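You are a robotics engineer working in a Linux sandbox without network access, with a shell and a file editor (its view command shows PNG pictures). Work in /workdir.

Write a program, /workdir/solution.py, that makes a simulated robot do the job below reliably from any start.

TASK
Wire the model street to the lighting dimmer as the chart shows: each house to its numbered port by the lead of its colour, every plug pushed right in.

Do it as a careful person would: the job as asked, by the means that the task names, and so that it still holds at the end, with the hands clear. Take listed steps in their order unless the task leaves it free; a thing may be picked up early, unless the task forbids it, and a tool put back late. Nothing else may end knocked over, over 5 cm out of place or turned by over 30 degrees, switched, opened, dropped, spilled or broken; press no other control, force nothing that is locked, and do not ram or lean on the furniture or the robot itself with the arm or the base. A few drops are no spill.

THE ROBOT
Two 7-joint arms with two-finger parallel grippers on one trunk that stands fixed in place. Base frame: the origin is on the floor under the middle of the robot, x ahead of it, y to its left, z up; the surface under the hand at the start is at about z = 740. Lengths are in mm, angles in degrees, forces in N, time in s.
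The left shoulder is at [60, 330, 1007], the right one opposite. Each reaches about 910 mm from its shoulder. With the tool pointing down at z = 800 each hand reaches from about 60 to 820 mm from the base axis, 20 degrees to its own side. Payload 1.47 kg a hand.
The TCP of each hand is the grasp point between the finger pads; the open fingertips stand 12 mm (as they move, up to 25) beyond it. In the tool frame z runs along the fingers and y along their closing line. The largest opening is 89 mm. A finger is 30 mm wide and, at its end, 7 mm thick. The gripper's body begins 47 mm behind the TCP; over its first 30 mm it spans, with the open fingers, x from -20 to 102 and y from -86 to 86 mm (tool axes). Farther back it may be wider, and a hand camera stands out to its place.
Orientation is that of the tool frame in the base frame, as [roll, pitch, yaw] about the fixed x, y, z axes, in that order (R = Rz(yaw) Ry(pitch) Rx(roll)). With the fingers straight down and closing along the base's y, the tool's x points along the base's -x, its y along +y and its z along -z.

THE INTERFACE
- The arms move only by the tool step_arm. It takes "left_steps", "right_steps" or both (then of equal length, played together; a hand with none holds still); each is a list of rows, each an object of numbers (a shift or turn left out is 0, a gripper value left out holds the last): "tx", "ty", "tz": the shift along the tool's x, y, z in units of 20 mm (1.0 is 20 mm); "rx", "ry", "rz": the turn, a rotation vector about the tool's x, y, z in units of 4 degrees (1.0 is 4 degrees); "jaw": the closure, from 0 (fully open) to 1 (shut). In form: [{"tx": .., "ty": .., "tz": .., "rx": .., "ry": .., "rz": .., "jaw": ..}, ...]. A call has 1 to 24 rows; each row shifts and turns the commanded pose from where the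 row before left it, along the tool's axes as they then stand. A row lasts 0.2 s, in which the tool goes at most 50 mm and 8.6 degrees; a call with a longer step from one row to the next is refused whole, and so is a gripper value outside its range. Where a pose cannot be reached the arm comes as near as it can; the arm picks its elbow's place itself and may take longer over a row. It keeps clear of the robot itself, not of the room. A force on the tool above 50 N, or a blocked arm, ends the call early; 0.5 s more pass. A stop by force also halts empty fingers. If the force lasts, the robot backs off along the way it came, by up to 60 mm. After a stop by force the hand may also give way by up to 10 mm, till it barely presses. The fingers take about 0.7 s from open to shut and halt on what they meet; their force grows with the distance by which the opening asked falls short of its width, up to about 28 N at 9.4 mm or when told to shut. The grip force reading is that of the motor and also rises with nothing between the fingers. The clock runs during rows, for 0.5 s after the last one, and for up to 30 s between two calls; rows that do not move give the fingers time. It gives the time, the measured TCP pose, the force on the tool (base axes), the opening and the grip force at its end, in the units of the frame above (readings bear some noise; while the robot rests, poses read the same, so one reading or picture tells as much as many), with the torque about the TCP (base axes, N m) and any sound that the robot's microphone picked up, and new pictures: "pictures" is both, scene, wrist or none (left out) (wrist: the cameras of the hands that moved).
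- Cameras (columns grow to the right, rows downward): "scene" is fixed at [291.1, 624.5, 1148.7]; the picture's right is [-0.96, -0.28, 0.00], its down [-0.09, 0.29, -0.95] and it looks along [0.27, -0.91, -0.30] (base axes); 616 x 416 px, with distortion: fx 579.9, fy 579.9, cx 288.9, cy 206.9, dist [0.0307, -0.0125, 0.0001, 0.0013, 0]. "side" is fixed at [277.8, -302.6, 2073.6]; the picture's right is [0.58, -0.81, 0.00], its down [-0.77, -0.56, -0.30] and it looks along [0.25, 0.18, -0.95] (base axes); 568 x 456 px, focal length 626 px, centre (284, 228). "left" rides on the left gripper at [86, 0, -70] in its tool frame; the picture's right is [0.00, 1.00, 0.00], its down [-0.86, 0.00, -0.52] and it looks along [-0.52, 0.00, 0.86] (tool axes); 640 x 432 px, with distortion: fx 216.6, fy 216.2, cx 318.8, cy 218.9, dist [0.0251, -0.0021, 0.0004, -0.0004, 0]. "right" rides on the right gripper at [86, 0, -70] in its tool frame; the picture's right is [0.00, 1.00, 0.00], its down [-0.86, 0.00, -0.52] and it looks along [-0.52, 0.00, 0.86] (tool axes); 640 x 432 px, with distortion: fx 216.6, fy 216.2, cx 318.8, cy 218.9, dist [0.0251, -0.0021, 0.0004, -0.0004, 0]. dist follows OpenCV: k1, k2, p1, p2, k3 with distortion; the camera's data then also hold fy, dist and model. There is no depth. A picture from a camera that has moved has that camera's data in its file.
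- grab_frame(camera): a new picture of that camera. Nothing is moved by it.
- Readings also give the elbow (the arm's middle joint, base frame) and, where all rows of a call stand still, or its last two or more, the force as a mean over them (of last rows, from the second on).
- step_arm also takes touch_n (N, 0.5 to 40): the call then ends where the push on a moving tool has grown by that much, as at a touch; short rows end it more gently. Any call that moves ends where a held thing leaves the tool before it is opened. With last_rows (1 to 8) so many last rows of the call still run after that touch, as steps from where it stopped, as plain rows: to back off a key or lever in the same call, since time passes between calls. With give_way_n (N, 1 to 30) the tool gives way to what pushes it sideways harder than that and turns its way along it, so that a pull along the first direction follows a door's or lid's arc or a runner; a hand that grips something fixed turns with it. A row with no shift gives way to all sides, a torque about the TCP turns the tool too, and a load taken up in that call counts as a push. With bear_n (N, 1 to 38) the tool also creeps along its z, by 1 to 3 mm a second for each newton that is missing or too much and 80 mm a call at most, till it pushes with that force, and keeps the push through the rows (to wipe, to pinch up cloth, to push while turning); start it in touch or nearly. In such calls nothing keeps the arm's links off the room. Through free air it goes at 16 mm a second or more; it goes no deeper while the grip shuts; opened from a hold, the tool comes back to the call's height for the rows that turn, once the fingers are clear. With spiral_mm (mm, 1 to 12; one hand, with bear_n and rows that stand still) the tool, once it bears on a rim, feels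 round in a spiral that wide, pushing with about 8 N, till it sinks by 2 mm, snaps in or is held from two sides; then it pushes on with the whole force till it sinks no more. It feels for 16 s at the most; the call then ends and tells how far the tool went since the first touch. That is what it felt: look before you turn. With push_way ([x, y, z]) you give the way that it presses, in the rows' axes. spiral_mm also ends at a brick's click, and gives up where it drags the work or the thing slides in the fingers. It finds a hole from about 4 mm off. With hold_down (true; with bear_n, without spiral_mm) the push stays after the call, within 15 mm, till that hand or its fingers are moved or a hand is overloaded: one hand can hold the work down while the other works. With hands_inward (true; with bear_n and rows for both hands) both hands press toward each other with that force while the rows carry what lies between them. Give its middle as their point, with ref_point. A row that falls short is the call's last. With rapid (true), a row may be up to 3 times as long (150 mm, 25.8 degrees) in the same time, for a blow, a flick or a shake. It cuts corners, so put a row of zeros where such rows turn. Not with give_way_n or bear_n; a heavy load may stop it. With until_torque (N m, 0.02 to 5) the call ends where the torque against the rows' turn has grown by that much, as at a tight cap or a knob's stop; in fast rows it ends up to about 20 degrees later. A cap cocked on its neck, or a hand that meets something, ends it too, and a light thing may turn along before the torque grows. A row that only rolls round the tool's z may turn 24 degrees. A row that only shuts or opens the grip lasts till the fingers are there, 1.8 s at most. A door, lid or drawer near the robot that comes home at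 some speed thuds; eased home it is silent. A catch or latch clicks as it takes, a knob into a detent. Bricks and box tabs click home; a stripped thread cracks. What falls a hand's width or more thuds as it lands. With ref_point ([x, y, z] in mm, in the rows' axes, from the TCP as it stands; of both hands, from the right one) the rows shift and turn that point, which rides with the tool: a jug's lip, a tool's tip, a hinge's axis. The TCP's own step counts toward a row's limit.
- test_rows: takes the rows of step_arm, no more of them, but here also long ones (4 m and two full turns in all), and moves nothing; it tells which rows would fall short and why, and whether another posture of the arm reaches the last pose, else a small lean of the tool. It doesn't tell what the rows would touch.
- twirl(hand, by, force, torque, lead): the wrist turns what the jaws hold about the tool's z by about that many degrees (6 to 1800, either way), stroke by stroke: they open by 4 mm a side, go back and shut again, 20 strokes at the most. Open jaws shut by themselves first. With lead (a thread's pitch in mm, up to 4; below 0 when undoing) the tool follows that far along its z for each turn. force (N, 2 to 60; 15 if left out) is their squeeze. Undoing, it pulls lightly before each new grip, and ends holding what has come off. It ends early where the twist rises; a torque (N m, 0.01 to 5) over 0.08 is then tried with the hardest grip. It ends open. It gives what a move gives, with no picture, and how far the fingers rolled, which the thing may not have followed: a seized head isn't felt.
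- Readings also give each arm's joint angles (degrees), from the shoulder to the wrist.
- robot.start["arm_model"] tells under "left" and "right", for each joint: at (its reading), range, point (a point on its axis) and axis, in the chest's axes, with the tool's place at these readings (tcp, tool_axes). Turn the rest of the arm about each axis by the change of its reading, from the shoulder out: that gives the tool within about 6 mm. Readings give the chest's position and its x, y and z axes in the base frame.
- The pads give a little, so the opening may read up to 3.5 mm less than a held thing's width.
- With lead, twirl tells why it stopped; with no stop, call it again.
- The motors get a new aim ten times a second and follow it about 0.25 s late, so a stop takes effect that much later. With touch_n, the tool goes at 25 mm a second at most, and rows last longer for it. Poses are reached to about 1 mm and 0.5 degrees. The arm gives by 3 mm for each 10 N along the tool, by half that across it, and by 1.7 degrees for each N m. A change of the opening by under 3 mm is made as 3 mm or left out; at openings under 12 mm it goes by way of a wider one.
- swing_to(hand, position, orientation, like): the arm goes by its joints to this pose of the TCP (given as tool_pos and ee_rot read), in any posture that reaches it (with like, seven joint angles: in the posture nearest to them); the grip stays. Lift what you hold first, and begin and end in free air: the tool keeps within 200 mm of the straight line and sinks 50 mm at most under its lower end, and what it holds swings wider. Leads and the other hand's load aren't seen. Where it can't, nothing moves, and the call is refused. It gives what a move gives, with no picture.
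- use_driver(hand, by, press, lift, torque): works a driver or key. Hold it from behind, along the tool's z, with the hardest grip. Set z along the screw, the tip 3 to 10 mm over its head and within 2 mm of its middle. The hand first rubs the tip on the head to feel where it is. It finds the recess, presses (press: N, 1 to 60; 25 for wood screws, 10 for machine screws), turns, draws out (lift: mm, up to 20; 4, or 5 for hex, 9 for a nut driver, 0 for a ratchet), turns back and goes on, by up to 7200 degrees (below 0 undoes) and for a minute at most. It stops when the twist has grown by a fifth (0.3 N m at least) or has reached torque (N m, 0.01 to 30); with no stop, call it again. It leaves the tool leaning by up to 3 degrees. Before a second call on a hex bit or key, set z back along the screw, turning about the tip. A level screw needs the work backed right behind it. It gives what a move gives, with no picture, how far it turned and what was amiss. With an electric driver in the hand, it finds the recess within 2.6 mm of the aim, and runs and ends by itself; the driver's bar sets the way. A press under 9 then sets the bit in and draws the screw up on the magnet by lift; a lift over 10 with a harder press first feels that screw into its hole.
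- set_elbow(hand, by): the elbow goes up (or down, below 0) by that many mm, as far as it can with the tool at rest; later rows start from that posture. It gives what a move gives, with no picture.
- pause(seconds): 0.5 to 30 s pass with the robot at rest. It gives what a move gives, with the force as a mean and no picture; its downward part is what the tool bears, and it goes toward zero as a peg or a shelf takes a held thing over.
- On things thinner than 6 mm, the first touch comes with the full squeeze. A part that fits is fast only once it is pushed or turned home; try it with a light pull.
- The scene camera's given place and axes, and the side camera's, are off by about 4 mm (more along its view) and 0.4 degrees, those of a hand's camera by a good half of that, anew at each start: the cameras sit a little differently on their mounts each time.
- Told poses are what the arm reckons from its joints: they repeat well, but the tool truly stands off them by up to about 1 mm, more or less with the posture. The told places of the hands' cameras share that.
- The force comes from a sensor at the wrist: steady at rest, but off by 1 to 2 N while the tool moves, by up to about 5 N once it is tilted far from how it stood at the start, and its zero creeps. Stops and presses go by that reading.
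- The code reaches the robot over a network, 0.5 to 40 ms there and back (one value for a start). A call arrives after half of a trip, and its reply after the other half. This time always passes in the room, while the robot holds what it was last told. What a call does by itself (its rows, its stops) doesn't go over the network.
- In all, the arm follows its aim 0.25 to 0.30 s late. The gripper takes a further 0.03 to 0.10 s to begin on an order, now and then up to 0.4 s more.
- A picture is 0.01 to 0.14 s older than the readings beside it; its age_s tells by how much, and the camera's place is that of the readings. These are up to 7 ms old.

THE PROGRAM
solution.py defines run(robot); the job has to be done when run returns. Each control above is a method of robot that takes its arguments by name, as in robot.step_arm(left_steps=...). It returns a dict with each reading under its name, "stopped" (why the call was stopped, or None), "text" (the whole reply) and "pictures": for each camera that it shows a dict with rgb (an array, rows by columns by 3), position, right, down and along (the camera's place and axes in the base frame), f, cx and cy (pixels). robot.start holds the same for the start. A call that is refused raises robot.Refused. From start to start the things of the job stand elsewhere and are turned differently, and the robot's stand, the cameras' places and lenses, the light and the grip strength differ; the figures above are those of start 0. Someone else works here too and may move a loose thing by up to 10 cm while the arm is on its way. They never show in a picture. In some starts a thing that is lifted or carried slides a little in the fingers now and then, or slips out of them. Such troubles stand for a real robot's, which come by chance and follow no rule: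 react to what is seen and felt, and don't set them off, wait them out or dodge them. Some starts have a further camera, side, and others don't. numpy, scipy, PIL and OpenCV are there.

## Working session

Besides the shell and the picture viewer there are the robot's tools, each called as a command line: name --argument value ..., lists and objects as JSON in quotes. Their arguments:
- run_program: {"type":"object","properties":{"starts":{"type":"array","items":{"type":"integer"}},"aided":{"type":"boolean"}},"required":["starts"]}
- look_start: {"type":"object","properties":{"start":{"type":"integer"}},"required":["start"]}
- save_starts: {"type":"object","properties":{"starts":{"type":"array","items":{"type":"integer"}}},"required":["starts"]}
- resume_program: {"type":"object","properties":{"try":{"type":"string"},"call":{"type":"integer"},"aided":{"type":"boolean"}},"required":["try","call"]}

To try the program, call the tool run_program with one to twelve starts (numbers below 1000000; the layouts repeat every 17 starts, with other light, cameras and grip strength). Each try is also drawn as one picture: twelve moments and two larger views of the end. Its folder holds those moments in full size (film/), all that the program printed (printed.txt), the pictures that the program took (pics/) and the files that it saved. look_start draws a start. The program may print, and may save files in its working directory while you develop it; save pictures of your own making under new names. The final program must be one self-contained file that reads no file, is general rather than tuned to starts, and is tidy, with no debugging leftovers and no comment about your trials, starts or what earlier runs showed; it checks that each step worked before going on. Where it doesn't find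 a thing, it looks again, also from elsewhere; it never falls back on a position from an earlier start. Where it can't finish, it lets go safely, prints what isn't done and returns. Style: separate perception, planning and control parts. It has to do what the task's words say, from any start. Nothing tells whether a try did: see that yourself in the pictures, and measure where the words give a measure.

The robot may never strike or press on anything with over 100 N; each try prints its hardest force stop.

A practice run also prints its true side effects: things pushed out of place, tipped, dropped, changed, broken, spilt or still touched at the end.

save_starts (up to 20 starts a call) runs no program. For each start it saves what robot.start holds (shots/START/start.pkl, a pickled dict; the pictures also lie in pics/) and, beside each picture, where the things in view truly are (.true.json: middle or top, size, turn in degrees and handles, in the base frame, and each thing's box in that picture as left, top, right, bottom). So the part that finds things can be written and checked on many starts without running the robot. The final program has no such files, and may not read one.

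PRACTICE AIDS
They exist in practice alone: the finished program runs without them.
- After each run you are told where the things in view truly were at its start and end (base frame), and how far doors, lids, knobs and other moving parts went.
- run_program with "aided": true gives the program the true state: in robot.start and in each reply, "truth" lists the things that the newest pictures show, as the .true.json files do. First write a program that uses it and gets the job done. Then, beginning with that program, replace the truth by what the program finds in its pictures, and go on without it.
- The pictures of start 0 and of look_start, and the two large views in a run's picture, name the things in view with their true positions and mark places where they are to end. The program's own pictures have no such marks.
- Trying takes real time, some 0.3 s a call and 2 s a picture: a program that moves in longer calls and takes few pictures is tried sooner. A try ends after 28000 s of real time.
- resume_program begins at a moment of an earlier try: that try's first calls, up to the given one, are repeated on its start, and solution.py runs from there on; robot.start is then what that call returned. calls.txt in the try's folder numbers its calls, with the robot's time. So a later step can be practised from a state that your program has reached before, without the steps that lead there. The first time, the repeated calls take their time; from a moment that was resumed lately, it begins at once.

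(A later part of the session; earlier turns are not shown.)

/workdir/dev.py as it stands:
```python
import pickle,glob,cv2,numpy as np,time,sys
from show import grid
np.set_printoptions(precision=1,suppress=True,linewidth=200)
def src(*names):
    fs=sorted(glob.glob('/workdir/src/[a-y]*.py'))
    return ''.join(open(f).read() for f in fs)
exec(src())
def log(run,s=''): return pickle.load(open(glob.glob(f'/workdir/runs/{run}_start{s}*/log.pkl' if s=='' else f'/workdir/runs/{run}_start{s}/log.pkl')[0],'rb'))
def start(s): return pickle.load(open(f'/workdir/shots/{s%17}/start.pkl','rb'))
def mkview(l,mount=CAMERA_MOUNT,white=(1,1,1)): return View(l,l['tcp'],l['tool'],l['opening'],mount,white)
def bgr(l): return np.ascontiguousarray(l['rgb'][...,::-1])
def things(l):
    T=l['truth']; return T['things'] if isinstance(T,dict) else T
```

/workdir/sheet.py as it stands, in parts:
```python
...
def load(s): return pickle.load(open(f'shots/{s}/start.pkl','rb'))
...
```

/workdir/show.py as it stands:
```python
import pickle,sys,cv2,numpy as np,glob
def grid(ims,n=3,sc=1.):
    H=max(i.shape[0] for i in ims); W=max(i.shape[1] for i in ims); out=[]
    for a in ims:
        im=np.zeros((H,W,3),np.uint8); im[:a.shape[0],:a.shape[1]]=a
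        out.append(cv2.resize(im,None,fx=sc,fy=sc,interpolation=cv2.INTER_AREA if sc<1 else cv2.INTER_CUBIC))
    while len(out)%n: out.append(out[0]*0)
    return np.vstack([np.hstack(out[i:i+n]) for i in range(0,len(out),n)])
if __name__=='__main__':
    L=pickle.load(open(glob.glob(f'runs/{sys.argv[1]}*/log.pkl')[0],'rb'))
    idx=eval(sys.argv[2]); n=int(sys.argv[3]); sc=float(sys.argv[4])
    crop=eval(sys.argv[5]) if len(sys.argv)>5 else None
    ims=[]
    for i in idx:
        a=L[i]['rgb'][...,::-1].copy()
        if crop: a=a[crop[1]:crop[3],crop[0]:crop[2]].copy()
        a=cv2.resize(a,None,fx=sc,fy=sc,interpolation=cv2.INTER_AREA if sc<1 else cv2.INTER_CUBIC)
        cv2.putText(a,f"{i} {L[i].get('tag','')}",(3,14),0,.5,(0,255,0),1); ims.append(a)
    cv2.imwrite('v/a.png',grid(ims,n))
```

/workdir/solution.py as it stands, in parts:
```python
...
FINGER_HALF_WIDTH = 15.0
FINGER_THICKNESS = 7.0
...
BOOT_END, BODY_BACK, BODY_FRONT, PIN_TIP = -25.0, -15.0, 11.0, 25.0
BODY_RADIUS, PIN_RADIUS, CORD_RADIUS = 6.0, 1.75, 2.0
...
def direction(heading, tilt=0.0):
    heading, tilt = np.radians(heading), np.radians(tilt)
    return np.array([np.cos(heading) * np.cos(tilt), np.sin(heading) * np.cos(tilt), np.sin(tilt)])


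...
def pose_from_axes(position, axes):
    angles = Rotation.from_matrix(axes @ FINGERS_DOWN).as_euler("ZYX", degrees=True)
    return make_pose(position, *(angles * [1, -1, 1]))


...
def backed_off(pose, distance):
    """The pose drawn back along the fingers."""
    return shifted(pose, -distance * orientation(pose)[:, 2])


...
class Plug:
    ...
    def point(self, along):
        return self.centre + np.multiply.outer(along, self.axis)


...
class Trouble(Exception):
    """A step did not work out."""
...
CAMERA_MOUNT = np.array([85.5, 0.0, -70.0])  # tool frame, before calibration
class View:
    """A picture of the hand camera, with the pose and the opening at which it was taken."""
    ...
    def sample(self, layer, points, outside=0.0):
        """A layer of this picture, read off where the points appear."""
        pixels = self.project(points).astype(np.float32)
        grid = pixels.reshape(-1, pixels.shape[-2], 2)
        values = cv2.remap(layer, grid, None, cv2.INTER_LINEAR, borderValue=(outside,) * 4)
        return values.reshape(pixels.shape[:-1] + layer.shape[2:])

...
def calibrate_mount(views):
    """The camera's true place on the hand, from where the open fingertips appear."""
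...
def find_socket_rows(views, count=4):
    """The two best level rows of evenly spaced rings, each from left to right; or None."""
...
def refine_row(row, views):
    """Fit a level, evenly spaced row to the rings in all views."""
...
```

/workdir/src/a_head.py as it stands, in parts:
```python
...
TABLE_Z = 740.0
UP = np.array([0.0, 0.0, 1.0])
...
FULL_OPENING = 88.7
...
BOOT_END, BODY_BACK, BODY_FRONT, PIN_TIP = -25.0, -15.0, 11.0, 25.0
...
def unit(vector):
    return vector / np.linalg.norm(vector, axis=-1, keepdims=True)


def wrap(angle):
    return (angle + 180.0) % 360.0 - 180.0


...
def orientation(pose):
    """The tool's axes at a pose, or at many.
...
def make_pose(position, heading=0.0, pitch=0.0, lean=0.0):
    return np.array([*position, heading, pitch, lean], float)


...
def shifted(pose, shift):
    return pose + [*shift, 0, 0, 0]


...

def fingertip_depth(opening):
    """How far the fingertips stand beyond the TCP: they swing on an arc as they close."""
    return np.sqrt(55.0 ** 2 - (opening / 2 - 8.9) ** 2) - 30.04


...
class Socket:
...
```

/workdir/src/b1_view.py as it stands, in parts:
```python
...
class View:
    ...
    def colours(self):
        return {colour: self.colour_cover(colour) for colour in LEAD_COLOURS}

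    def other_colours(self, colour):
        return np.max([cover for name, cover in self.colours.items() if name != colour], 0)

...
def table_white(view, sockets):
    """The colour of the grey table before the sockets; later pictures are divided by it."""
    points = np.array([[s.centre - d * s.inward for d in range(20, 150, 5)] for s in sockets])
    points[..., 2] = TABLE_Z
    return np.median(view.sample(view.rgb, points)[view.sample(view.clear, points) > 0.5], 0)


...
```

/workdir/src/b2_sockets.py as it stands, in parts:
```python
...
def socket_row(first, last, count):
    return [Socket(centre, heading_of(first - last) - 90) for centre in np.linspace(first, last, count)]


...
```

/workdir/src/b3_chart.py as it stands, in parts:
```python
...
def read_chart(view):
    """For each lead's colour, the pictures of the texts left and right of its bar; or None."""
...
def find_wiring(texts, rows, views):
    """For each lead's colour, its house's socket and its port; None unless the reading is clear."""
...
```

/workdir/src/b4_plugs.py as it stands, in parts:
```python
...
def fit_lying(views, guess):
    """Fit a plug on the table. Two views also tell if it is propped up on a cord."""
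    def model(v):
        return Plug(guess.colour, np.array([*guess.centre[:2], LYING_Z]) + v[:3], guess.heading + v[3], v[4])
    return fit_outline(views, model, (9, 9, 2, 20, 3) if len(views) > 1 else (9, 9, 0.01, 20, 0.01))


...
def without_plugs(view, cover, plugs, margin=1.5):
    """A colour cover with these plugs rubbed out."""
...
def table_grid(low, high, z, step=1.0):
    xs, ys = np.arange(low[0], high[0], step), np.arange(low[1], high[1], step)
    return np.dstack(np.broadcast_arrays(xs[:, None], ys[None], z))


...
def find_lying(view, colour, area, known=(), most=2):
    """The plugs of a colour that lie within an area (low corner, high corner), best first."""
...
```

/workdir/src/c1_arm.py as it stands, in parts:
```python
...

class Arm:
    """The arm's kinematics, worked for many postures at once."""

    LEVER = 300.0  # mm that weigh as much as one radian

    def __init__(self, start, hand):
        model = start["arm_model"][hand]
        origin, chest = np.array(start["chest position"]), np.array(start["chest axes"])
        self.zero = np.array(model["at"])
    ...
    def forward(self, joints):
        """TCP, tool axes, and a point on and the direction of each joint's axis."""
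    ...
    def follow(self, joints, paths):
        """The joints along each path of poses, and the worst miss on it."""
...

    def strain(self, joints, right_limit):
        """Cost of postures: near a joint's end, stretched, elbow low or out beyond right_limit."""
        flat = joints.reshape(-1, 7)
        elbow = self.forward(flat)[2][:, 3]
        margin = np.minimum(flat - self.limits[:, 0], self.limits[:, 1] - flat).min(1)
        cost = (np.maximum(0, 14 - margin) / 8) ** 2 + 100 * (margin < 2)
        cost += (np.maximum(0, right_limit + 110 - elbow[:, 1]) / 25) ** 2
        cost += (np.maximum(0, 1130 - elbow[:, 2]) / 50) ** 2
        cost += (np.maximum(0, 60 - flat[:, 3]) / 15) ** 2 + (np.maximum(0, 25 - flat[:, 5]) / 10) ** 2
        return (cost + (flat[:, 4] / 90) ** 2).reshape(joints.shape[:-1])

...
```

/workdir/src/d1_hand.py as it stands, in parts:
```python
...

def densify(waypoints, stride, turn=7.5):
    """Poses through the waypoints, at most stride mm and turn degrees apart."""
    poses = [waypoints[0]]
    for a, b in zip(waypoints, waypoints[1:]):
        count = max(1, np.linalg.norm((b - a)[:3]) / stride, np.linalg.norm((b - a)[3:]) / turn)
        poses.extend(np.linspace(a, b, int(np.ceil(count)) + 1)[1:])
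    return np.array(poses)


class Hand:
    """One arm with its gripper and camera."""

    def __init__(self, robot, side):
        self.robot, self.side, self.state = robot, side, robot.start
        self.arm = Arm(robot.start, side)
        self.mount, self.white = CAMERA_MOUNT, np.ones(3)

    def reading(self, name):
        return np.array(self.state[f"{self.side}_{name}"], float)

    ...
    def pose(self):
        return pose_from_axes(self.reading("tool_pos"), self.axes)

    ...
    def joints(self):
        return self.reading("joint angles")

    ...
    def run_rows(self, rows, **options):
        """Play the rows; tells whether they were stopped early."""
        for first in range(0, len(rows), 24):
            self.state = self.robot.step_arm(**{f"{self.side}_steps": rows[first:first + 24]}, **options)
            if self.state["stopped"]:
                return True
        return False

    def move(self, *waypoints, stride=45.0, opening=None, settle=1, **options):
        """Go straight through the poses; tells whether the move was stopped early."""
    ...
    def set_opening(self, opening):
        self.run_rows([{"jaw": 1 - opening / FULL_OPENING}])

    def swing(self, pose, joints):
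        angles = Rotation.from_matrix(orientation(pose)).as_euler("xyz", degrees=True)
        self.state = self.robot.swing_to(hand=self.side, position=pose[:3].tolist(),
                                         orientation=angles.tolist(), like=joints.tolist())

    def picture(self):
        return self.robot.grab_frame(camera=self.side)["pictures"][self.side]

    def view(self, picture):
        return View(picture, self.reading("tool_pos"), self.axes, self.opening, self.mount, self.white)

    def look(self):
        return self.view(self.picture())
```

View /workdir/v/a.png

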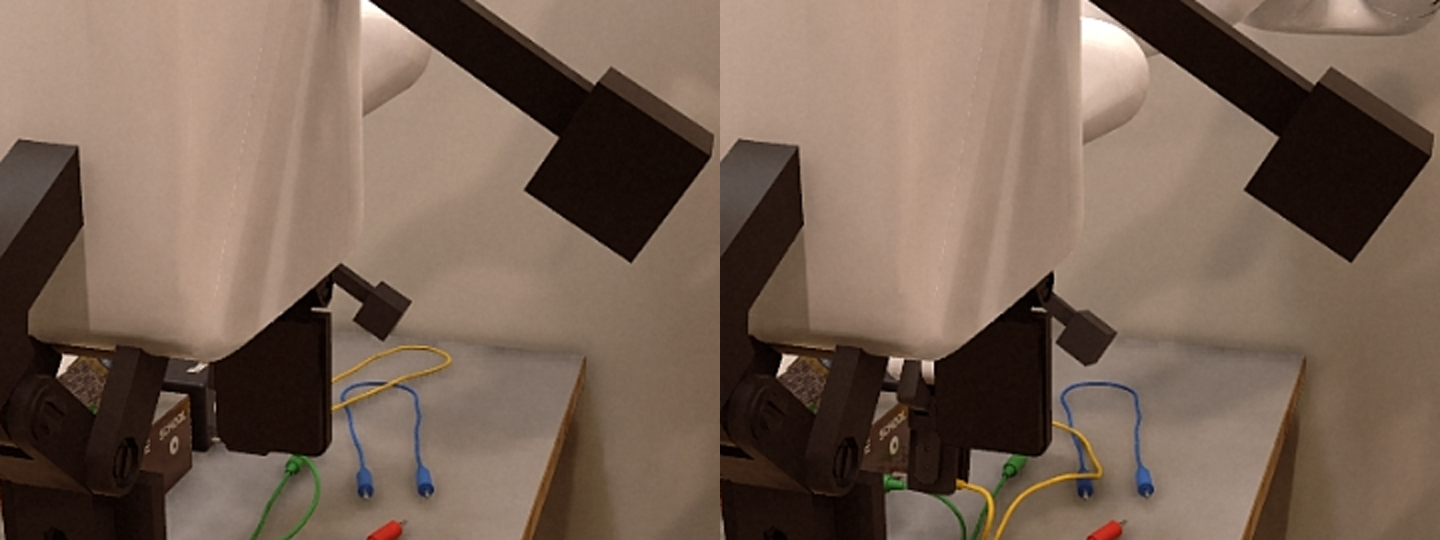

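```bash
cd /workdir; python3 - <<'E'
s=open('src/c1_arm.py').read()
i=s.index('    def strain(')
s=s[:i]+'''    def strain(self, joints, wall):
        """Cost of postures: near a joint's end, stretched, elbow low, or near the wall at y = wall."""
        flat = joints.reshape(-1, 7)
        _, _, points, axes = self.forward(flat)
        ys, hinge = points[..., 1], axes[:, 3, 1]
        elbow_housing = ys[:, 3] - 122 * hinge - 50 * np.sqrt(np.maximum(0, 1 - hinge ** 2))
        room = np.min([elbow_housing, ys[:, 2] - 60, ys[:, 3] - 60, ys[:, 5] - 100], 0) - wall
        margin = np.minimum(flat - self.limits[:, 0], self.limits[:, 1] - flat).min(1)
        cost = lack(margin, 14, 8) + lack(room, 40, 20) + 100 * ((margin < 2) | (room < 10))
        cost += lack(points[:, 3, 2], 1130, 50) + lack(flat[:, 3], 60, 15) + lack(flat[:, 5], 25, 10)
        cost += lack(-np.abs(flat[:, 0]), -80, 20) + (flat[:, 4] / 90) ** 2
        return cost.reshape(joints.shape[:-1])
'''
s=s.replace('''class Arm:''','''def lack(value, wanted, scale):
    """A cost that grows as a value falls short of what is wanted."""
    return (np.maximum(0, wanted - value) / scale) ** 2


class Arm:''')
open('src/c1_arm.py','w').write(s)
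E
cat > src/c2_room.py <<'E'


def gripper_points(opening):
    """Points on the outside of the gripper, its camera and the wrist (tool frame)."""
    half, tip = opening / 2, fingertip_depth(opening)
    knuckle = 55.5 + 0.7 * half
    finger = [(half, tip), (half + 7, tip), (half + 7, tip - 13), (half + 13.5, tip - 13), (half + 13.5, tip - 33)]
    outlines = [((-15, -5, 5, 15), finger), ((-9, 9), [finger[-1], (knuckle, -38), (knuckle, -60)]),
                ((-20, 31), [(0, -45), (52, -45)]), ((-60, 45), [(0, -75), (40, -75), (40, -112)]),
                ((64, 108), [(0, -57), (22, -57)]), ((-45, 45), [(45, -150), (45, -200)])]
    return np.array([(x, side * y, z) for xs, corners in outlines for a, b in zip(corners, corners[1:])
                     for y, z in np.linspace(a, b, 2 + int(np.hypot(*np.subtract(a, b)) / 10))
                     for x in xs for side in (-1, 1)])


class Room:
    """What the robot has to keep clear of: a wall on its right and the things around the sockets."""

    def __init__(self, wall, rows=()):
        self.wall, self.rows = wall, rows
        self.blocks = []  # a socket, and two corners from it: inward, to the left, up
        for row in rows:
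            right = -np.linalg.norm(row[0].centre - row[-1].centre) - 45
            self.blocks += [(row[0], (0, right, -99), (200, 45, 30)),      # the box
                            (row[0], (27, right, -99), (200, 45, 92)),     # what may stand on it
                            (row[0], (100, -999, -99), (200, 999, 330))]   # the boards behind

    def with_plugs(self, sockets, loose=()):
        """This room with plugs in these sockets and others on the table."""
        room = Room(self.wall, self.rows)
        room.blocks += [(socket, (BOOT_END - BODY_FRONT, -6, -6), (0, 6, 6)) for socket in sockets]
        room.blocks += [(Socket(plug.centre, plug.heading), (BODY_BACK, -5, -6), (BODY_FRONT, 5, 5)) for plug in loose]
        return room

    @property
    def sockets(self):
        return [socket for row in self.rows for socket in row]

    @property
    def inward(self):
        return unit(np.mean([socket.inward for socket in self.sockets], 0))

    @property
    def middle(self):
        return (self.sockets[0].centre + self.sockets[-1].centre) / 2

    @property
    def area(self):
        """The low and high corner of the part of the table where the leads lie."""
        front = max(socket.centre[0] for socket in self.sockets)
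        return np.array([front - 300, self.wall]), np.array([front, self.sockets[0].centre[1] + 140])

    def standoff(self, points):
        """How far points lie in front of the faces."""
        return np.min([(row[0].centre - points) @ row[0].inward for row in self.rows], 0)

    def clearance(self, tcp, tool, opening):
        """The gripper's distance from the nearest obstacle, for many places at once."""
        points = tcp[..., None, :] + gripper_points(opening) @ np.swapaxes(tool, -1, -2)
        nearest = points[..., 1] - self.wall
        for socket, low, high in self.blocks:
            local = (points - socket.centre) @ np.array([socket.inward, socket.left, UP]).T
            beyond = np.maximum(low - local, local - high)
            nearest = np.minimum(nearest, np.linalg.norm(np.maximum(beyond, 0), axis=-1) + np.minimum(beyond.max(-1), 0))
        return nearest.min(-1)

    def clearance_at(self, poses, opening):
        poses = np.asarray(poses)
        return self.clearance(poses[..., :3], orientation(poses), opening)


# ---- Ways for the arm -----------------------------------------------------------------

TRAVEL_Z, CARRY_Z = TABLE_Z + 205, TABLE_Z + 90


def at_height(pose, z):
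    return shifted(pose, (z - pose[2]) * UP)


@dataclass
class Way:
    route: int             # which of the routes on offer
    cost: float
    turn: float            # to the route's first pose in a straight move, turning by this much,
    posture: np.ndarray    # or, if this is not None, by a swing into this posture


def plan_way(arm, room, joints, start, routes):
    """The easiest of some routes, lists of poses that begin alike, and how to get to its start."""
    first, steps = routes[0][0], 16
    short = wrap(first[3] - start[3])
    turns = np.array([short, short - np.copysign(360, short)])
    straight = np.array([np.linspace(make_pose(start[:3], first[3] - turn, *start[4:]), first, steps) for turn in turns])
    tracks, misses = arm.follow(np.tile(joints, (2, 1)), straight)
    postures = arm.postures(first)
    tracks = np.vstack([tracks, np.linspace(joints, postures, steps, axis=1)])
    tcp, tool = arm.forward(tracks[:, 2::2].reshape(-1, 7))[:2]
    clearance = room.clearance(tcp, tool, FULL_OPENING).reshape(len(tracks), -1).min(1)
    entry = 0.4 * arm.strain(tracks[:, 2:], room.wall).max(1) + lack(clearance, 15, 4)
    entry += np.concatenate([np.abs(turns) / 300 + (misses / 4) ** 2, 1.2 + np.abs(postures - joints).max(1) / 300])
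    ways = []
    for index, route in enumerate(routes):
        path = densify(route, stride=70, turn=20)
        track, misses = arm.follow(tracks[:, -1], np.tile(path, (len(tracks), 1, 1)))
        costs = entry + arm.strain(track, room.wall).max(1) + (misses / 4) ** 2
        best = costs.argmin()
        ways.append(Way(index, costs[best], turns[best % 2], postures[best - 2] if best >= 2 else None))
    return ways
E
python3 - <<'E'
s=open('/workdir/src/d1_hand.py').read()
i=s.index('def densify'); j=s.index('class Hand')
d=s[i:j]; s=s[:i]+s[j:]
open('/workdir/src/d1_hand.py','w').write(s)
a=open('/workdir/src/a_head.py').read()
a=a.replace('def fingertip_depth',d+'def fingertip_depth')
open('/workdir/src/a_head.py','w').write(a)
E
cat > t.py <<'E'
from dev import *
st=start(0); arm=Arm(st,'right')
def rows_at(face,dy): return [socket_row(np.array([face,66+dy,774.]),np.array([face,-114+dy,774.]),4),socket_row(np.array([face,-195+dy,774.]),np.array([face,-345+dy,774.]),4)]
for face,dy in((668,0),(568,0),(668,-100)):
  room=Room(-495+dy,rows_at(face,dy))
  for k,so in enumerate(room.sockets):
    out=[]
    for lean in(-20,-10,0,10,15,20):
        p=make_pose(so.centre+[-19,0,20],0,0,lean); q=arm.postures(p)
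        c=arm.strain(q,room.wall) if len(q) else np.array([999]); 
        out.append('%d:%s/%s'%(lean,*[('%.1f'%c[m].min() if m.any() else '-') for m in ((q[:,6]<0,q[:,6]>0) if len(q) else (np.zeros(1,bool),)*2)]))
    print(face,dy,k,out)
E
python3 t.py
```

```text
668 0 0 ['-20:-/-', '-10:-/-', '0:1.4/-', '10:0.0/-', '15:0.0/-', '20:0.0/106.0']
668 0 1 ['-20:-/-', '-10:0.4/-', '0:0.0/-', '10:0.0/105.5', '15:0.0/103.6', '20:0.0/2.1']
668 0 2 ['-20:0.0/-', '-10:0.0/-', '0:0.0/105.0', '10:0.0/2.0', '15:0.0/1.2', '20:0.0/0.7']
668 0 3 ['-20:0.0/-', '-10:0.0/104.5', '0:0.0/1.8', '10:0.0/0.6', '15:0.1/0.5', '20:1.4/0.4']
668 0 4 ['-20:0.0/3.4', '-10:0.0/1.2', '0:0.0/0.4', '10:1.4/0.3', '15:104.2/0.2', '20:109.0/0.2']
668 0 5 ['-20:0.0/1.6', '-10:0.0/0.4', '0:0.5/0.3', '10:104.7/0.2', '15:110.0/0.2', '20:121.3/0.1']
668 0 6 ['-20:0.0/0.6', '-10:0.1/0.3', '0:2.1/0.2', '10:111.1/0.1', '15:120.8/0.1', '20:137.4/0.1']
668 0 7 ['-20:0.1/0.2', '-10:0.7/0.1', '0:105.7/0.1', '10:123.1/0.1', '15:142.1/0.6', '20:157.0/2.2']
568 0 0 ['-20:0.0/-', '-10:0.0/-', '0:0.0/-', '10:0.0/106.3', '15:0.0/104.2', '20:0.0/2.5']
568 0 1 ['-20:0.0/-', '-10:0.0/-', '0:0.0/105.9', '10:0.0/2.5', '15:0.0/1.5', '20:0.0/0.9']
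568 0 2 ['-20:0.0/-', '-10:0.0/105.4', '0:0.0/2.4', '10:0.0/0.9', '15:0.0/0.6', '20:0.1/0.5']
568 0 3 ['-20:0.0/105.2', '-10:0.0/2.2', '0:0.0/0.8', '10:0.0/0.5', '15:0.3/0.4', '20:2.6/0.3']
568 0 4 ['-20:0.0/1.5', '-10:0.0/0.5', '0:0.0/0.3', '10:1.8/0.2', '15:105.5/0.2', '20:112.9/0.2']
568 0 5 ['-20:0.0/0.5', '-10:0.0/0.3', '0:0.2/0.2', '10:105.4/0.2', '15:112.8/0.1', '20:127.8/0.1']
568 0 6 ['-20:0.0/0.3', '-10:0.0/0.2', '0:1.9/0.1', '10:112.8/0.1', '15:126.1/0.1', '20:151.1/0.1']
568 0 7 ['-20:0.0/0.2', '-10:0.4/0.1', '0:105.7/0.1', '10:127.0/0.1', '15:149.6/0.4', '20:172.0/1.4']
668 -100 0 ['-20:0.5/-', '-10:0.0/-', '0:0.0/106.6', '10:0.0/2.9', '15:0.0/1.7', '20:0.0/1.0']
668 -100 1 ['-20:0.0/-', '-10:0.0/105.9', '0:0.0/2.6', '10:0.0/0.9', '15:0.0/0.6', '20:0.0/0.5']
668 -100 2 ['-20:0.0/105.5', '-10:0.0/2.5', '0:0.0/0.8', '10:0.0/0.4', '15:0.0/0.4', '20:0.0/0.3']
668 -100 3 ['-20:0.0/2.6', '-10:0.0/0.8', '0:0.0/0.3', '10:0.0/0.3', '15:0.1/0.2', '20:0.4/0.2']
668 -100 4 ['-20:0.0/0.6', '-10:0.1/0.3', '0:0.1/0.2', '10:0.7/0.1', '15:2.2/0.1', '20:104.9/0.1']
668 -100 5 ['-20:0.1/0.2', '-10:0.1/0.1', '0:0.2/0.1', '10:2.8/0.1', '15:105.8/0.1', '20:110.1/0.0']
668 -100 6 ['-20:0.1/0.2', '-10:0.2/0.1', '0:1.5/0.1', '10:106.7/0.0', '15:112.3/0.0', '20:119.8/0.0']
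668 -100 7 ['-20:0.2/0.1', '-10:0.5/0.0', '0:104.3/0.0', '10:113.7/0.0', '15:121.5/0.3', '20:127.8/1.6']
```

```bash
cd /workdir; cat > src/c3_grasps.py <<'E'


# ---- Grasps ---------------------------------------------------------------------------

@dataclass
class Grasp:
    pose: np.ndarray
    opening: float    # on the way down
    width: float      # of what the fingers should find
    by_touch: bool    # go down till the fingertips rest on something
    firm: bool        # good for pushing the plug home; else only for moving it to a better place
    cost: float


class Clutter:
    """The cords that a view shows on the table, other than a plug's own end."""

    def __init__(self, view, plug):
        self.view, self.plug = view, plug
        own = without_plugs(view, view.colours[plug.colour], [plug], margin=2.5)
        self.cover = np.maximum(own, view.other_colours(plug.colour))

    def length(self, along, across, height=CORD_RADIUS):
        """About how many mm of cord lie in a strip on either side of the plug."""
        offsets = np.arange(*across) + 0.5
        points = self.plug.point(np.arange(*along))[:, None] + np.outer([*offsets, *-offsets], direction(self.plug.heading + 90))
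        points[..., 2] = TABLE_Z + height
        return self.view.sample(self.cover, points).sum() / (2 * CORD_RADIUS)

    def across_plug(self, back, front):
        """The same for cords of other colours that run over the plug itself."""
        points = self.plug.point(np.arange(back, front))[:, None] + np.outer(np.arange(-5, 6), direction(self.plug.heading + 90))
        return self.view.sample(self.view.other_colours(self.plug.colour), points).sum() / (2 * CORD_RADIUS)


def side_grasps(plug, clutter):
    """The body between the fingers, which lean to keep off a face or stay high to clear cords."""
    for station, opening in itertools.product((-8, -13, -20, 2, 12), (24, 18)):
        firm = station in (-8, -13)
        beside = clutter.length((station - 16, station + 16), (BODY_RADIUS + 1, opening / 2 + FINGER_THICKNESS + 1))
        cost = clutter.across_plug(station - 16, station + 16) / 4 + 0.06 * abs(station + 8) + 0.3 * (opening < 24)
        for lean, raised in [(lean, 0) for lean in range(-25, 26, 5)] + [(0, 4.6)]:
            tipping = np.radians(abs(lean))
            depth = (BODY_RADIUS - raised - (BODY_RADIUS + FINGER_THICKNESS) * np.sin(tipping)) / np.cos(tipping)
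            pose = backed_off(make_pose(plug.point(station), plug.heading, 0, lean), fingertip_depth(12) - depth)
            if abs(lean) <= 10 or opening < 24:
                yield Grasp(pose, opening, 2 * BODY_RADIUS, not raised, firm and depth > 1.2,
                            cost + (lean / 15) ** 2 + (1.5 if raised else min(beside / 3, 6)))


def end_grasps(plug):
    """The body pinched lengthwise from above, which gets at a plug that lies right along a face."""
    for side, pitch, overlap in itertools.product((-90, 90), (0, 12), (4, 7, 10)):
        pose = make_pose(plug.point((BODY_BACK + BODY_FRONT) / 2) + 3.3 * UP, plug.heading + side, pitch)
        pose = shifted(pose, orientation(pose) @ [FINGER_HALF_WIDTH - overlap, 0, -fingertip_depth(26)])
        yield Grasp(pose, 33, BODY_FRONT - BODY_BACK, True, False, 1 + (10 - overlap) / 6 + pitch / 24)


def choose_grasp(view, plug, room, failed):
    """The best grasp that has room and is unlike those that failed; None if none has room."""
    grasps = [*side_grasps(plug, Clutter(view, plug)), *end_grasps(plug)]
    for grasp in grasps:
        alike = [other for other in failed if np.abs(wrap(other.pose - grasp.pose)).max() < 4 and other.width == grasp.width]
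        grasp.cost += 6 * (not grasp.firm) + 3 * len(alike)
    best = None
    for grasp in sorted(grasps, key=lambda grasp: grasp.cost):
        if best is not None and grasp.cost >= best.cost:
            break
        clearance = room.clearance_at([backed_off(grasp.pose, d) for d in (0, 12, 25, 40)], grasp.opening).min()
        grasp.cost += lack(clearance, 9, 4)
        if clearance > 2.5 and (best is None or grasp.cost < best.cost):
            best = grasp
    return best


def viewpoint_above(grasp, room):
    """A pose over the grasp from which to look at the plug with the fingers open."""
    poses = [backed_off(grasp.pose, distance) for distance in (75, 90, 110, 130)]
    return poses[np.argmax(np.minimum(room.clearance_at(poses, FULL_OPENING), 12))]


def free_spot(view, room, near, heading, anchor=None):
    """Where a plug with this heading can lie clear of cords and faces, within its lead's reach."""
    spots = table_grid(near[:2] - 130, near[:2] + 131, TABLE_Z, 10).reshape(-1, 3)
    patch = table_grid((-32, -20), (27, 21), 0, 2).reshape(-1, 3) @ [direction(heading), direction(heading + 90), UP]
    taken = np.maximum(np.max(list(view.colours.values()), 0), 0.05 * (1 - view.clear))
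    standoff, (low, high) = room.standoff(spots), room.area
    cost = view.sample(taken, spots[:, None] + patch).sum(1) / 6 + np.linalg.norm((spots - near)[:, :2], axis=1) / 50
    cost += lack(standoff, 85, 10) + lack(-standoff, -200, 10)
    cost += lack(spots[:, 1], low[1] + 150, 10) + lack(-spots[:, 1], 110 - high[1], 10)
    if anchor is not None:
        cost += lack(-np.linalg.norm(spots - anchor, axis=1), -330, 15)
    return spots[cost.argmin()]


# ---- Carrying and plugging in ---------------------------------------------------------

USUAL_HOLD = np.array([-8.0, 19.5, 0.0])
PIN_LENGTH = PIN_TIP - BODY_FRONT


def pin_in_tool(hold):
    x, z, tilt = hold
    return np.array([x, 0, z]) - PIN_TIP * np.array([np.cos(np.radians(tilt)), 0, np.sin(np.radians(tilt))])


def plugging_pose(socket, hold, lean, depth):
    """The pose that puts the held plug straight before a socket, its tip so deep in it."""
    axes = orientation(make_pose(socket.centre, socket.heading, 0, lean))
    axes = axes @ Rotation.from_euler("y", hold[2], degrees=True).as_matrix()
    return pose_from_axes(socket.centre + depth * socket.inward - axes @ pin_in_tool(hold), axes)


def lifting_poses(grasp_pose, room):
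    """Up from a grasp, to upright at the height for carrying and clear of the faces."""
    lifted = backed_off(grasp_pose, 40)
    away = max(0, 65 - room.standoff(lifted[:3])) * room.inward
    return [lifted, at_height(make_pose(lifted[:3] - away, lifted[3]), CARRY_Z)]


def staging_pose(socket, lean, heading):
    """Where a carried plug arrives before its socket; heading tells which way round it turned."""
    pose = at_height(plugging_pose(socket, USUAL_HOLD, lean, -45), CARRY_Z)
    pose[3] = heading + wrap(pose[3] - heading)
    return pose


def route_to_grasp(grasp, room):
    top = lifting_poses(grasp.pose, room)[1]
    return [at_height(top, TRAVEL_Z), viewpoint_above(grasp, room), grasp.pose, top]


def plugging_options(grasp, socket, room, others):
    """Each way of bringing a grasped plug to a socket: its lean, its turn, its route and a cost.

    Plugs that still lie close under the socket would be harder to get at afterwards.
    """
    in_the_way = sum(lack(np.linalg.norm((plug.centre - socket.centre + 20 * socket.inward)[:2]), 110, 45) for plug in others)
    short = wrap(socket.heading - grasp.pose[3])
    for lean, turn in itertools.product((0, 10, -10), (short, short - np.copysign(360, short))):
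        stage = staging_pose(socket, lean, grasp.pose[3] + turn)
        home = make_pose(plugging_pose(socket, USUAL_HOLD, lean, PIN_LENGTH + 10)[:3], *stage[3:])
        cost = in_the_way + np.linalg.norm((stage - grasp.pose)[:3]) / 200 + (turn / 180) ** 2 + abs(lean) / 15
        yield lean, turn, route_to_grasp(grasp, room) + [stage, home], cost
E
cat > src/d2_moves.py <<'E'


def take_way(hand, way, pose):
    if way.posture is not None:
        hand.swing(pose, way.posture)
        stopped = hand.state["stopped"]
    else:
        start = hand.pose
        start[3] = pose[3] - way.turn
        stopped = hand.move(*np.linspace(start, pose, 4)[1:])
    if stopped or np.linalg.norm((hand.pose - pose)[:3]) > 15:
        raise Trouble("the arm did not get to where it should")


def travel(hand, room, *route):
    """Go through free air along a route of poses, in a posture that suits all of it."""
    take_way(hand, plan_way(hand.arm, room, hand.joints, hand.pose, [route])[0], route[0])
    if len(route) > 1 and hand.move(*route[1:]):
        raise Trouble("the arm met something on its way")


def rise(hand, room):
    """Draw back along the fingers, then go up to the height for travelling and open them."""
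    if hand.pose[2] < CARRY_Z + 40:
        lifted, upright = lifting_poses(hand.pose, room)
        hand.move(lifted, at_height(upright, CARRY_Z + 20), settle=0)
        hand.move(at_height(upright, TRAVEL_Z), opening=FULL_OPENING, settle=0)


def grip(hand, grasp):
    """From above a grasp, feel down to it and shut the fingers on the plug."""
    hand.set_opening(grasp.opening)
    if hand.move(backed_off(grasp.pose, 40), backed_off(grasp.pose, 14), stride=25):
        raise Trouble("the fingers met something above the plug")
    hand.move(backed_off(grasp.pose, -3 * grasp.by_touch), stride=2, touch_n=3)
    if (grasp.pose - hand.pose)[:3] @ hand.axes[:, 2] > 6:
        raise Trouble("the fingers landed on something")
    sinking = (grasp.opening - grasp.width) / 2 * np.tan(np.radians(abs(grasp.pose[5])))  # the lower tip rises as it shuts
    hand.run_rows([{"tz": sinking / 20}, {"jaw": 1.0}, {}])
    check_grip(hand, grasp.width)


def check_grip(hand, width):
    if not width - 2.5 < hand.opening < width + 1.4:
        raise Trouble("the fingers are empty" if hand.opening < width else "the fingers hold more than the plug")


def carry(hand, *waypoints):
    """Move a held plug, stopping as soon as its cord pulls."""
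    width = hand.opening
    stopped = hand.move(*waypoints, stride=20, touch_n=8)
    check_grip(hand, width)
    if stopped:
        raise Trouble("the cord has caught on something")


def lay_down(hand, spot):
    """Lower the held plug on a spot of the table and let go."""
    down = make_pose(spot + (fingertip_depth(hand.opening) - 3) * UP, hand.pose[3])
    if not hand.move(at_height(down, max(hand.pose[2], down[2] + 25)), at_height(down, down[2] + 18), stride=20, touch_n=10):
        hand.move(down, stride=2.5, touch_n=3)
    hand.set_opening(hand.opening + 12)


def pin_depth(hand, socket, hold):
    return (hand.pose[:3] + hand.axes @ pin_in_tool(hold) - socket.centre) @ socket.inward


def find_hole(hand, socket, hold, lean):
    """Bring the pin from just before the socket into its mouth."""
    hand.move(plugging_pose(socket, hold, lean, -6), stride=8)
    hand.move(plugging_pose(socket, hold, lean, 10), stride=2, touch_n=5)
    for reach in (3, 6):
        if pin_depth(hand, socket, hold) > 4:
            return
        hand.run_rows([{}] * 3, bear_n=12, spiral_mm=reach, push_way=(socket.inward @ hand.axes).tolist())
    if pin_depth(hand, socket, hold) < 4:
        raise Trouble("the pin did not find the hole")


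def push_home(hand, socket, hold, lean):
    """Push the plug straight in till it snaps, pitching the wrist against the arm's give."""
    for force, stride in ((28, 2.0), (38, 1.0)):
        goal = plugging_pose(socket, hold, lean, 0) + [0, 0, 0, 0, force / 13, 0]
        goal[:3] = hand.pose[:3] + (PIN_LENGTH - pin_depth(hand, socket, hold) + 0.75 * force) * socket.inward
        hand.move(goal, stride=stride, touch_n=force)
        if "snap" in hand.heard:
            return
    raise Trouble("the plug did not snap in")
E
python3 - <<'E'
s=open('/workdir/src/d1_hand.py').read()
s=s.replace('''        self.mount, self.white = CAMERA_MOUNT, np.ones(3)
''','''        self.mount, self.white = CAMERA_MOUNT, np.ones(3)
        self.heard = ""
''')
s=s.replace('''            if self.state["stopped"]:
                return True''','''            self.heard += str(self.state.get("heard", ""))
            if self.state["stopped"]:
                return True''')
open('/workdir/src/d1_hand.py','w').write(s)
E
cat > src/e1_job.py <<'E'


# ======================================================================================
# The job
# ======================================================================================

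@dataclass
class Connection:
    colour: str
    socket: Socket
    name: str
    made: bool = False


class Job:
    def __init__(self, robot):
        self.robot = robot
        self.hand = Hand(robot, "right")
        self.room = Room(wall=self.hand.arm.points[0, 1] - 160)
        self.connections = []
        self.failed = []  # grasps that led to trouble

    def to_do(self, colour=None):
        return [c for c in self.connections if not c.made and colour in (None, c.colour)]

    def made(self, colour=None):
        return [c for c in self.connections if c.made and colour in (None, c.colour)]

    def look_from(self, pose):
        travel(self.hand, self.room, pose)
        return self.hand.look()

    # ---- Before the wiring ----

    def park_other_hand(self):
        other = Hand(self.robot, "left")
        other.move(make_pose([380, 380, 1050], 15), settle=0)
        self.hand.state = other.state

    def find_sockets(self):
        """Look over the table till both rows of sockets show; gives the views of them."""
        hand, pictures = self.hand, []
        for x, y in ((540, -170), (500, -70), (500, -270), (580, -170)):
            for pose in (make_pose([x, y, TABLE_Z + 220], 0, 12), make_pose([x, y, TABLE_Z + 165], 0, 30)):
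                travel(hand, self.room, pose)
                pictures.append(hand.picture())
            hand.mount = calibrate_mount([hand.view(picture) for picture in pictures])
            views = [hand.view(picture) for picture in pictures]
            rows = find_socket_rows(views)
            if rows:
                rows = [refine_row(row, views) for row in rows]
                self.room = Room(rows[-1][-1].centre[1] - 150, rows)
                hand.white = table_white(views[0], self.room.sockets)
                return views
        raise Trouble("the sockets were not found")

    def read_wiring(self, views):
        """Read the labels from close by and the chart from above, from new places till both are clear."""
        for aside, chart_z in ((0, 275), (12, 245), (-12, 305), (25, 275)):
            for row in self.room.rows:
                middle = (row[0].centre + row[-1].centre) / 2 + aside * row[0].left
                views.append(self.look_from(make_pose(middle - 56 * row[0].inward + 80 * UP, row[0].heading, 28)))
            self.room = Room(self.room.wall, [refine_row(row, views) for row in self.room.rows])
            rise(self.hand, self.room)
            texts = read_chart(self.look_from(make_pose(self.room.middle + [10, 4 * aside, chart_z], 0, 42)))
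            wiring = texts and find_wiring(texts, self.room.rows, views)
            if wiring:
                self.connections = [Connection(colour, socket, f"the {colour} lead's plug in its {place}")
                                    for colour, ends in wiring.items() for socket, place in zip(ends, ("house", "port"))]
                return
        raise Trouble("the chart could not be read")

    # ---- One plug ----

    def seated_plugs(self, colour):
        return [Plug(colour, c.socket.centre - BODY_FRONT * c.socket.inward, c.socket.heading) for c in self.made(colour)]

    def survey(self, shift=(0, 0)):
        """A view of the table and the loose plugs that it shows."""
        view = self.look_from(at_height(make_pose(self.room.middle + [shift[0] - 128, shift[1], 0]), TRAVEL_Z + 5))
        return view, [plug for colour in LEAD_COLOURS if self.to_do(colour)
                      for plug in find_lying(view, colour, self.room.area, self.seated_plugs(colour), len(self.to_do(colour)))]

    def room_around(self, plug, plugs):
        return self.room.with_plugs([c.socket for c in self.made()], [other for other in plugs if other is not plug])

    def choose_plug(self, view, plugs):
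        """The plug to take next and its grasp: those nearest the faces first, before cords cover them."""
        options = []
        for plug in plugs:
            grasp = choose_grasp(view, plug, self.room_around(plug, plugs), self.failed)
            if grasp:
                setbacks = sum(np.linalg.norm((other.pose - grasp.pose)[:3]) < 25 for other in self.failed)
                options.append((self.room.standoff(plug.centre) / 8 + 0.4 * grasp.cost + 3 * setbacks, plug, grasp))
        return min(options, key=lambda option: option[0])[1:] if options else (None, None)

    def go_to_plug(self, plug, grasp, plugs):
        """Go over the plug in a posture that suits the rest. Gives the connection, lean and turn for it."""
        hand, others = self.hand, [other for other in plugs if other is not plug]
        if not grasp.firm:
            options = [(None, 0, 0, route_to_grasp(grasp, self.room), 0)]
        else:
            options = [(connection, *option) for connection in self.to_do(plug.colour)
                       for option in plugging_options(grasp, connection.socket, self.room, others)]
        ways = plan_way(hand.arm, self.room, hand.joints, hand.pose, [option[3] for option in options])
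        way = min(ways, key=lambda way: way.cost + options[way.route][4])
        connection, lean, turn, route, _ = options[way.route]
        take_way(hand, way, route[0])
        hand.move(route[1], settle=2)
        return connection, lean, turn

    def look_closely(self, plug):
        """A view from above the grasp and the plug as it lies now."""
        view = self.hand.look()
        found = fit_lying([view], plug)
        if found.quality < 0.6 or abs(wrap(found.heading - plug.heading)) > 25:
            raise Trouble(f"the {plug.colour} plug is no longer where it was")
        return view, found

    def pick_up(self, view, plug, grasp):
        """Grip the plug and lift it. Gives its hold."""
        hand = self.hand
        grip(hand, grasp)
        x, _, z = (plug.centre - hand.pose[:3]) @ hand.axes
        pose, drawn = hand.pose, -40 * plug.axis
        if Clutter(view, plug).across_plug(0, PIN_TIP + 3) > 3 and self.room.clearance_at(shifted(pose, drawn), hand.opening) > 5:
            pose = shifted(pose, drawn + UP)  # out from under the cord that crosses it
            carry(hand, pose)
        carry(hand, *lifting_poses(pose, self.room))
        return np.array([x, z, 0.0])

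    def plug_in(self, connection, hold, lean, turn):
        hand, socket = self.hand, connection.socket
        hand.look()
        carry(hand, hand.pose, staging_pose(socket, lean, hand.pose[3] + turn))
        carry(hand, plugging_pose(socket, hold, lean, -20))
        hand.look()
        hand.heard = ""
        try:
            find_hole(hand, socket, hold, lean)
            push_home(hand, socket, hold, lean)
        except Trouble:
            hand.move(shifted(hand.pose, -40 * socket.inward), stride=5)
            raise
        connection.made = True
        hand.set_opening(25)

    def put_aside(self, survey, colour):
        anchors = [c.socket.centre for c in self.made(colour)]
        pose = self.hand.pose
        lay_down(self.hand, free_spot(survey, self.room, pose[:3], pose[3], anchors[0] if anchors else None))

    def handle(self, survey, plug, grasp, plugs):
        """Plug one plug in, or else leave it where it is easier to take."""
        connection, lean, turn = self.go_to_plug(plug, grasp, plugs)
        view, found = self.look_closely(plug)
        grasp = choose_grasp(view, found, self.room_around(plug, plugs), self.failed)
        if grasp is None or abs(wrap(grasp.pose[3] - self.hand.pose[3])) > 40:
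            raise Trouble(f"the {plug.colour} plug needs another grasp")
        try:
            hold = self.pick_up(view, found, grasp)
            if grasp.firm and connection:
                self.plug_in(connection, hold, lean, turn)
            else:
                self.put_aside(survey, plug.colour)
        except Trouble:
            self.failed.append(grasp)
            if self.hand.opening > 2 and self.hand.pose[2] > grasp.pose[2] + 12:
                self.put_aside(survey, plug.colour)
            else:
                self.hand.set_opening(grasp.opening)
            raise

    def wire(self):
        for _ in range(16):
            if not self.to_do():
                break
            try:
                survey, plugs = self.survey()
                plug, grasp = self.choose_plug(survey, plugs)
                if plug is None:
                    break
                self.handle(survey, plug, grasp, plugs)
            except Trouble as trouble:
                print(f"Trying again: {trouble}.")
            rise(self.hand, self.room)
        self.survey()
        for row in self.room.rows:
            self.look_from(make_pose((row[0].centre + row[-1].centre) / 2 - 75 * row[0].inward + 105 * UP, row[0].heading))


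def run(robot):
    job = Job(robot)
    job.park_other_hand()
    job.read_wiring(job.find_sockets())
    job.wire()
    for connection in job.to_do():
        print(f"Not done: {connection.name}.")
E
python3 - <<'E'
s=open('/workdir/src/d1_hand.py').read()
s=s.replace('''    def picture(self):
        return self.robot.grab_frame(camera=self.side)["pictures"][self.side]

    def view(self, picture):
        return View(picture, self.reading("tool_pos"), self.axes, self.opening, self.mount, self.white)
''','''    def picture(self):
        """A new picture, with the TCP, the tool's axes and the opening at which it is taken."""
        image = self.robot.grab_frame(camera=self.side)["pictures"][self.side]
        return image, self.reading("tool_pos"), self.axes, self.opening

    def view(self, picture):
        return View(*picture, self.mount, self.white)
''')
open('/workdir/src/d1_hand.py','w').write(s)
E
cat > src/z_debug.py <<'E'


# ---------------------------------------------------------------- development only
import pickle as _pickle, time as _time, traceback as _tb, sys as _sys, builtins as _b
_LOG = []; _OUT = open('trace.txt', 'w'); _JOB = []
def _say(*a):
    _b.print(*a, file=_OUT); _OUT.flush()
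def print(*a):
    _say('>>', *a); _b.print(*a)
def _r(v):
    if isinstance(v, np.ndarray): return v.round(1).tolist()
    if isinstance(v, (float, np.floating)): return round(float(v), 2)
    if isinstance(v, Plug): return f'{v.colour}{_r(v.centre)} h{v.heading:.0f} q{v.quality:.2f}'
    if isinstance(v, Grasp): return f'G{_r(v.pose)} o{v.opening} w{v.width:.0f} {"touch" if v.by_touch else "high"} {"firm" if v.firm else "loose"} c{v.cost:.1f}'
    if isinstance(v, Connection): return f'{v.colour}->{_r(v.socket.centre)}'
    if isinstance(v, Socket): return _r(v.centre)
    if isinstance(v, (list, tuple)): return '[' + ', '.join(str(_r(x)) for x in v if not isinstance(x, View)) + ']'
    return v
def _tell(owner, name, args=False):
    f = owner[name] if isinstance(owner, dict) else getattr(owner, name, None)
    if f is None: return
    def g(*a, **k):
        out = f(*a, **k); _say('#', name, _r(out), *([_r(a[1:])] if args else [])); return out
    owner.__setitem__(name, g) if isinstance(owner, dict) else setattr(owner, name, g)
for _n in ('survey', 'choose_plug', 'go_to_plug', 'look_closely', 'pick_up', 'check_hold', 'aim', 'inspect', 'choose_tug'): _tell(Job, _n)
for _n in ('pin_depth', 'free_spot', 'fit_held', 'fit_seated', 'refine_row'): _tell(globals(), _n)
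_init = Job.__init__
def _init2(s, r): _init(s, r); _JOB.append(s)
Job.__init__ = _init2
class _Spy:
    def __init__(s, robot):
        s._r = robot; s.start = robot.start; s.Refused = robot.Refused; s.last = robot.start
    def __getattr__(s, name):
        f = getattr(s._r, name)
        def call(**k):
            g = f(**k)
            fr = _sys._getframe(1); who = []
            while fr and len(who) < 2:
                if fr.f_code.co_name not in ('run_rows', 'move', 'picture', 'look', 'g', 'swing', 'look_from', 'take_way', 'set_opening'): who.append(fr.f_code.co_name)
                fr = fr.f_back
            if name == 'grab_frame':
                c = k['camera']; d = dict(g['pictures'][c]); L = s.last
                d.update(cam=c, tag=who[0], truth=g.get('truth'), t=L['time_s'], tcp=np.array(L['right_tool_pos']),
                         tool=Rotation.from_euler('xyz', L['right_ee_rot'], degrees=True).as_matrix(), opening=L['right_opening'])
                _LOG.append(d); _say(f'   pic {len(_LOG)-1} {who[0]}')
            elif 'time_s' in g:
                s.last = g
                p = pose_from_axes(g['right_tool_pos'], Rotation.from_euler('xyz', g['right_ee_rot'], degrees=True).as_matrix())
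                ex = [l[:90] for l in g['text'].split('\n') if not l.startswith(('time_s', 'left', 'right', 'chest', 'stopped', 'truth')) and l.strip()]
                if 'out of reach' in g['text']: ex.append('OUT OF REACH')
                st = (g['stopped'] or ''); st = 'TOUCH' if 'as was asked' in st else st[st.find(':') + 1:][:60]
                _say('  ', 'SWING' if name == 'swing_to' else '.', who[0], g['time_s'], _r(p), 'F', np.round(g['right_wrist_force']).astype(int).tolist(), 'op', g['right_opening'],
                      'q', np.round(g['right_joint angles']).astype(int).tolist(), st, ex or '')
            return g
        return call
_run = run
def run(robot):
    t = _time.process_time()
    try:
        _run(_Spy(robot))
    except Exception:
        _say(_tb.format_exc()); _b.print(_tb.format_exc()[-400:])
    finally:
        _pickle.dump(_LOG, open('log.pkl', 'wb'))
        j = _JOB[0]
        _pickle.dump(dict(mount=j.hand.mount, white=j.hand.white, wall=j.room.wall, rows=[[(s.centre, s.heading) for s in r] for r in j.room.rows],
                          conn=[(c.colour, c.socket.centre, c.socket.heading, c.made) for c in j.connections]), open('job.pkl', 'wb'))
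        _say('cpu', round(_time.process_time() - t, 1))
E
cat > mk.sh <<'E'
#!/bin/sh
# mk.sh [final]
cd /workdir
if [ "$1" = final ]; then cat src/[a-y]*.py > solution.py; else cat src/*.py > solution.py; fi
python3 -m py_compile solution.py && (python3 -m pyflakes solution.py 2>/dev/null; true)
E
chmod +x mk.sh; ./mk.sh
cat > t.py <<'E'
from dev import *
for s in (13,10,1):
    L=log('010',s); st=pickle.load(open(f'runs/010_start{s}/start.pkl','rb')); arm=Arm(st,'right')
    V=[mkview(l) for l in L[:2]]; mount=calibrate_mount(V); V=[mkview(l,mount) for l in L[:5]]
    rows=[refine_row(r,V) for r in find_socket_rows(V[:2])]; room=Room(rows[1][3].centre[1]-150,rows); white=table_white(V[0],room.sockets)
    v=mkview(L[5],mount,white); P=[p for c in LEAD_COLOURS for p in find_lying(v,c,room.area)]
    for p in P:
        t=time.time(); g=choose_grasp(v,p,room.with_plugs([],[o for o in P if o is not p]),[])
        print(s,p.colour,p.centre,round(p.heading),'so',round(room.standoff(p.centre)),g and (g.pose,g.opening,g.width,g.by_touch,g.firm,round(g.cost,1)),round(time.time()-t,2))
    p=P[2]; g=choose_grasp(v,p,room,[])
    O=[o for so in (room.sockets[1],room.sockets[4]) for o in plugging_options(g,so,room,[])]
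    t=time.time(); q=arm.postures(pose_from_axes(v.tcp,v.tool)); q=q[arm.strain(q,room.wall).argmin()]
    W=plan_way(arm,room,q,pose_from_axes(v.tcp,v.tool),[o[2] for o in O]); print(time.time()-t)
    for w,o in zip(W,O): print(o[0],round(o[1]),round(o[3],1),round(w.cost,1),round(w.turn),w.posture)
    break
E
python3 t.py
```

```text
13 red [503.7 -16.4 746. ] -83 so 165 (array([502.8,  -8.4, 764.9, -83.2,   0. ,   0. ]), 24, 12.0, True, np.True_, np.float64(0.0)) 0.01
13 red [458.8 -21.7 746. ] -83 so 210 (array([457.9, -13.7, 764.9, -83.2,   0. ,   0. ]), 24, 12.0, True, np.True_, np.float64(0.0)) 0.01
13 yellow [ 614.2 -167.9  746. ] 81 so 54 (array([ 609.3, -175.3,  766.8,   81.3,    0. ,  -10. ]), 24, 12.0, True, np.True_, np.float64(0.4)) 0.03
13 yellow [ 658.8 -174.7  746. ] 81 so 10 (array([ 642.8, -174.3,  771.3,   -8.6,   12. ,    0. ]), 33, 26.0, True, False, np.float64(11.1)) 0.18
13 green [620.5 -73.  746. ] -100 so 48 (array([618.3, -64.5, 766.8, -99.7,   0. ,  10. ]), 24, 12.0, True, np.True_, np.float64(0.9)) 0.04
13 green [576.6 -64.7 746. ] -100 so 92 (array([578. , -56.8, 764.9, -99.9,   0. ,   0. ]), 24, 12.0, True, np.True_, np.float64(0.0)) 0.01
13 blue [ 430.9 -238.4  746. ] 59 so 237 (array([ 426.9, -245.3,  764.9,   59.3,    0. ,    0. ]), 24, 12.0, True, np.True_, np.float64(0.0)) 0.01
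13 blue [ 471.3 -263.8  746. ] 59 so 197 (array([ 467.2, -270.6,  764.9,   58.8,    0. ,    0. ]), 24, 12.0, True, np.True_, np.float64(0.0)) 0.01
0.3186500072479248
0 -81 1.2 114.2 81 [ 72.7  52.9 -84.5  92.2  52.9  84.2  83. ]
0 279 3.4 1.1 -279 None
10 -81 1.8 108.1 81 [ 71.   44.1 -76.1  93.2  43.7  78.   87.6]
10 279 4.0 1.0 -279 None
-10 -81 1.8 125.1 -279 [ 72.9  59.8 -90.5  91.5  59.8  89.7  80.1]
-10 279 4.0 3.4 -279 None
0 -81 0.6 2.6 -279 [ 68.   37.4 -68.2  94.   36.   73.7  91.9]
0 279 2.7 1.9 -279 None
10 -81 1.2 2.4 81 [ 51.5  24.5 -42.8  95.4  17.8  67.1 103. ]
10 279 3.4 4.0 -279 [ 43.4  22.  -32.5  95.7  12.7  66.  106.3]
-10 -81 1.2 3.6 81 [ 68.9  39.  -70.3  93.8  37.9  74.7  90.8]
-10 279 3.4 1.1 -279 None
```

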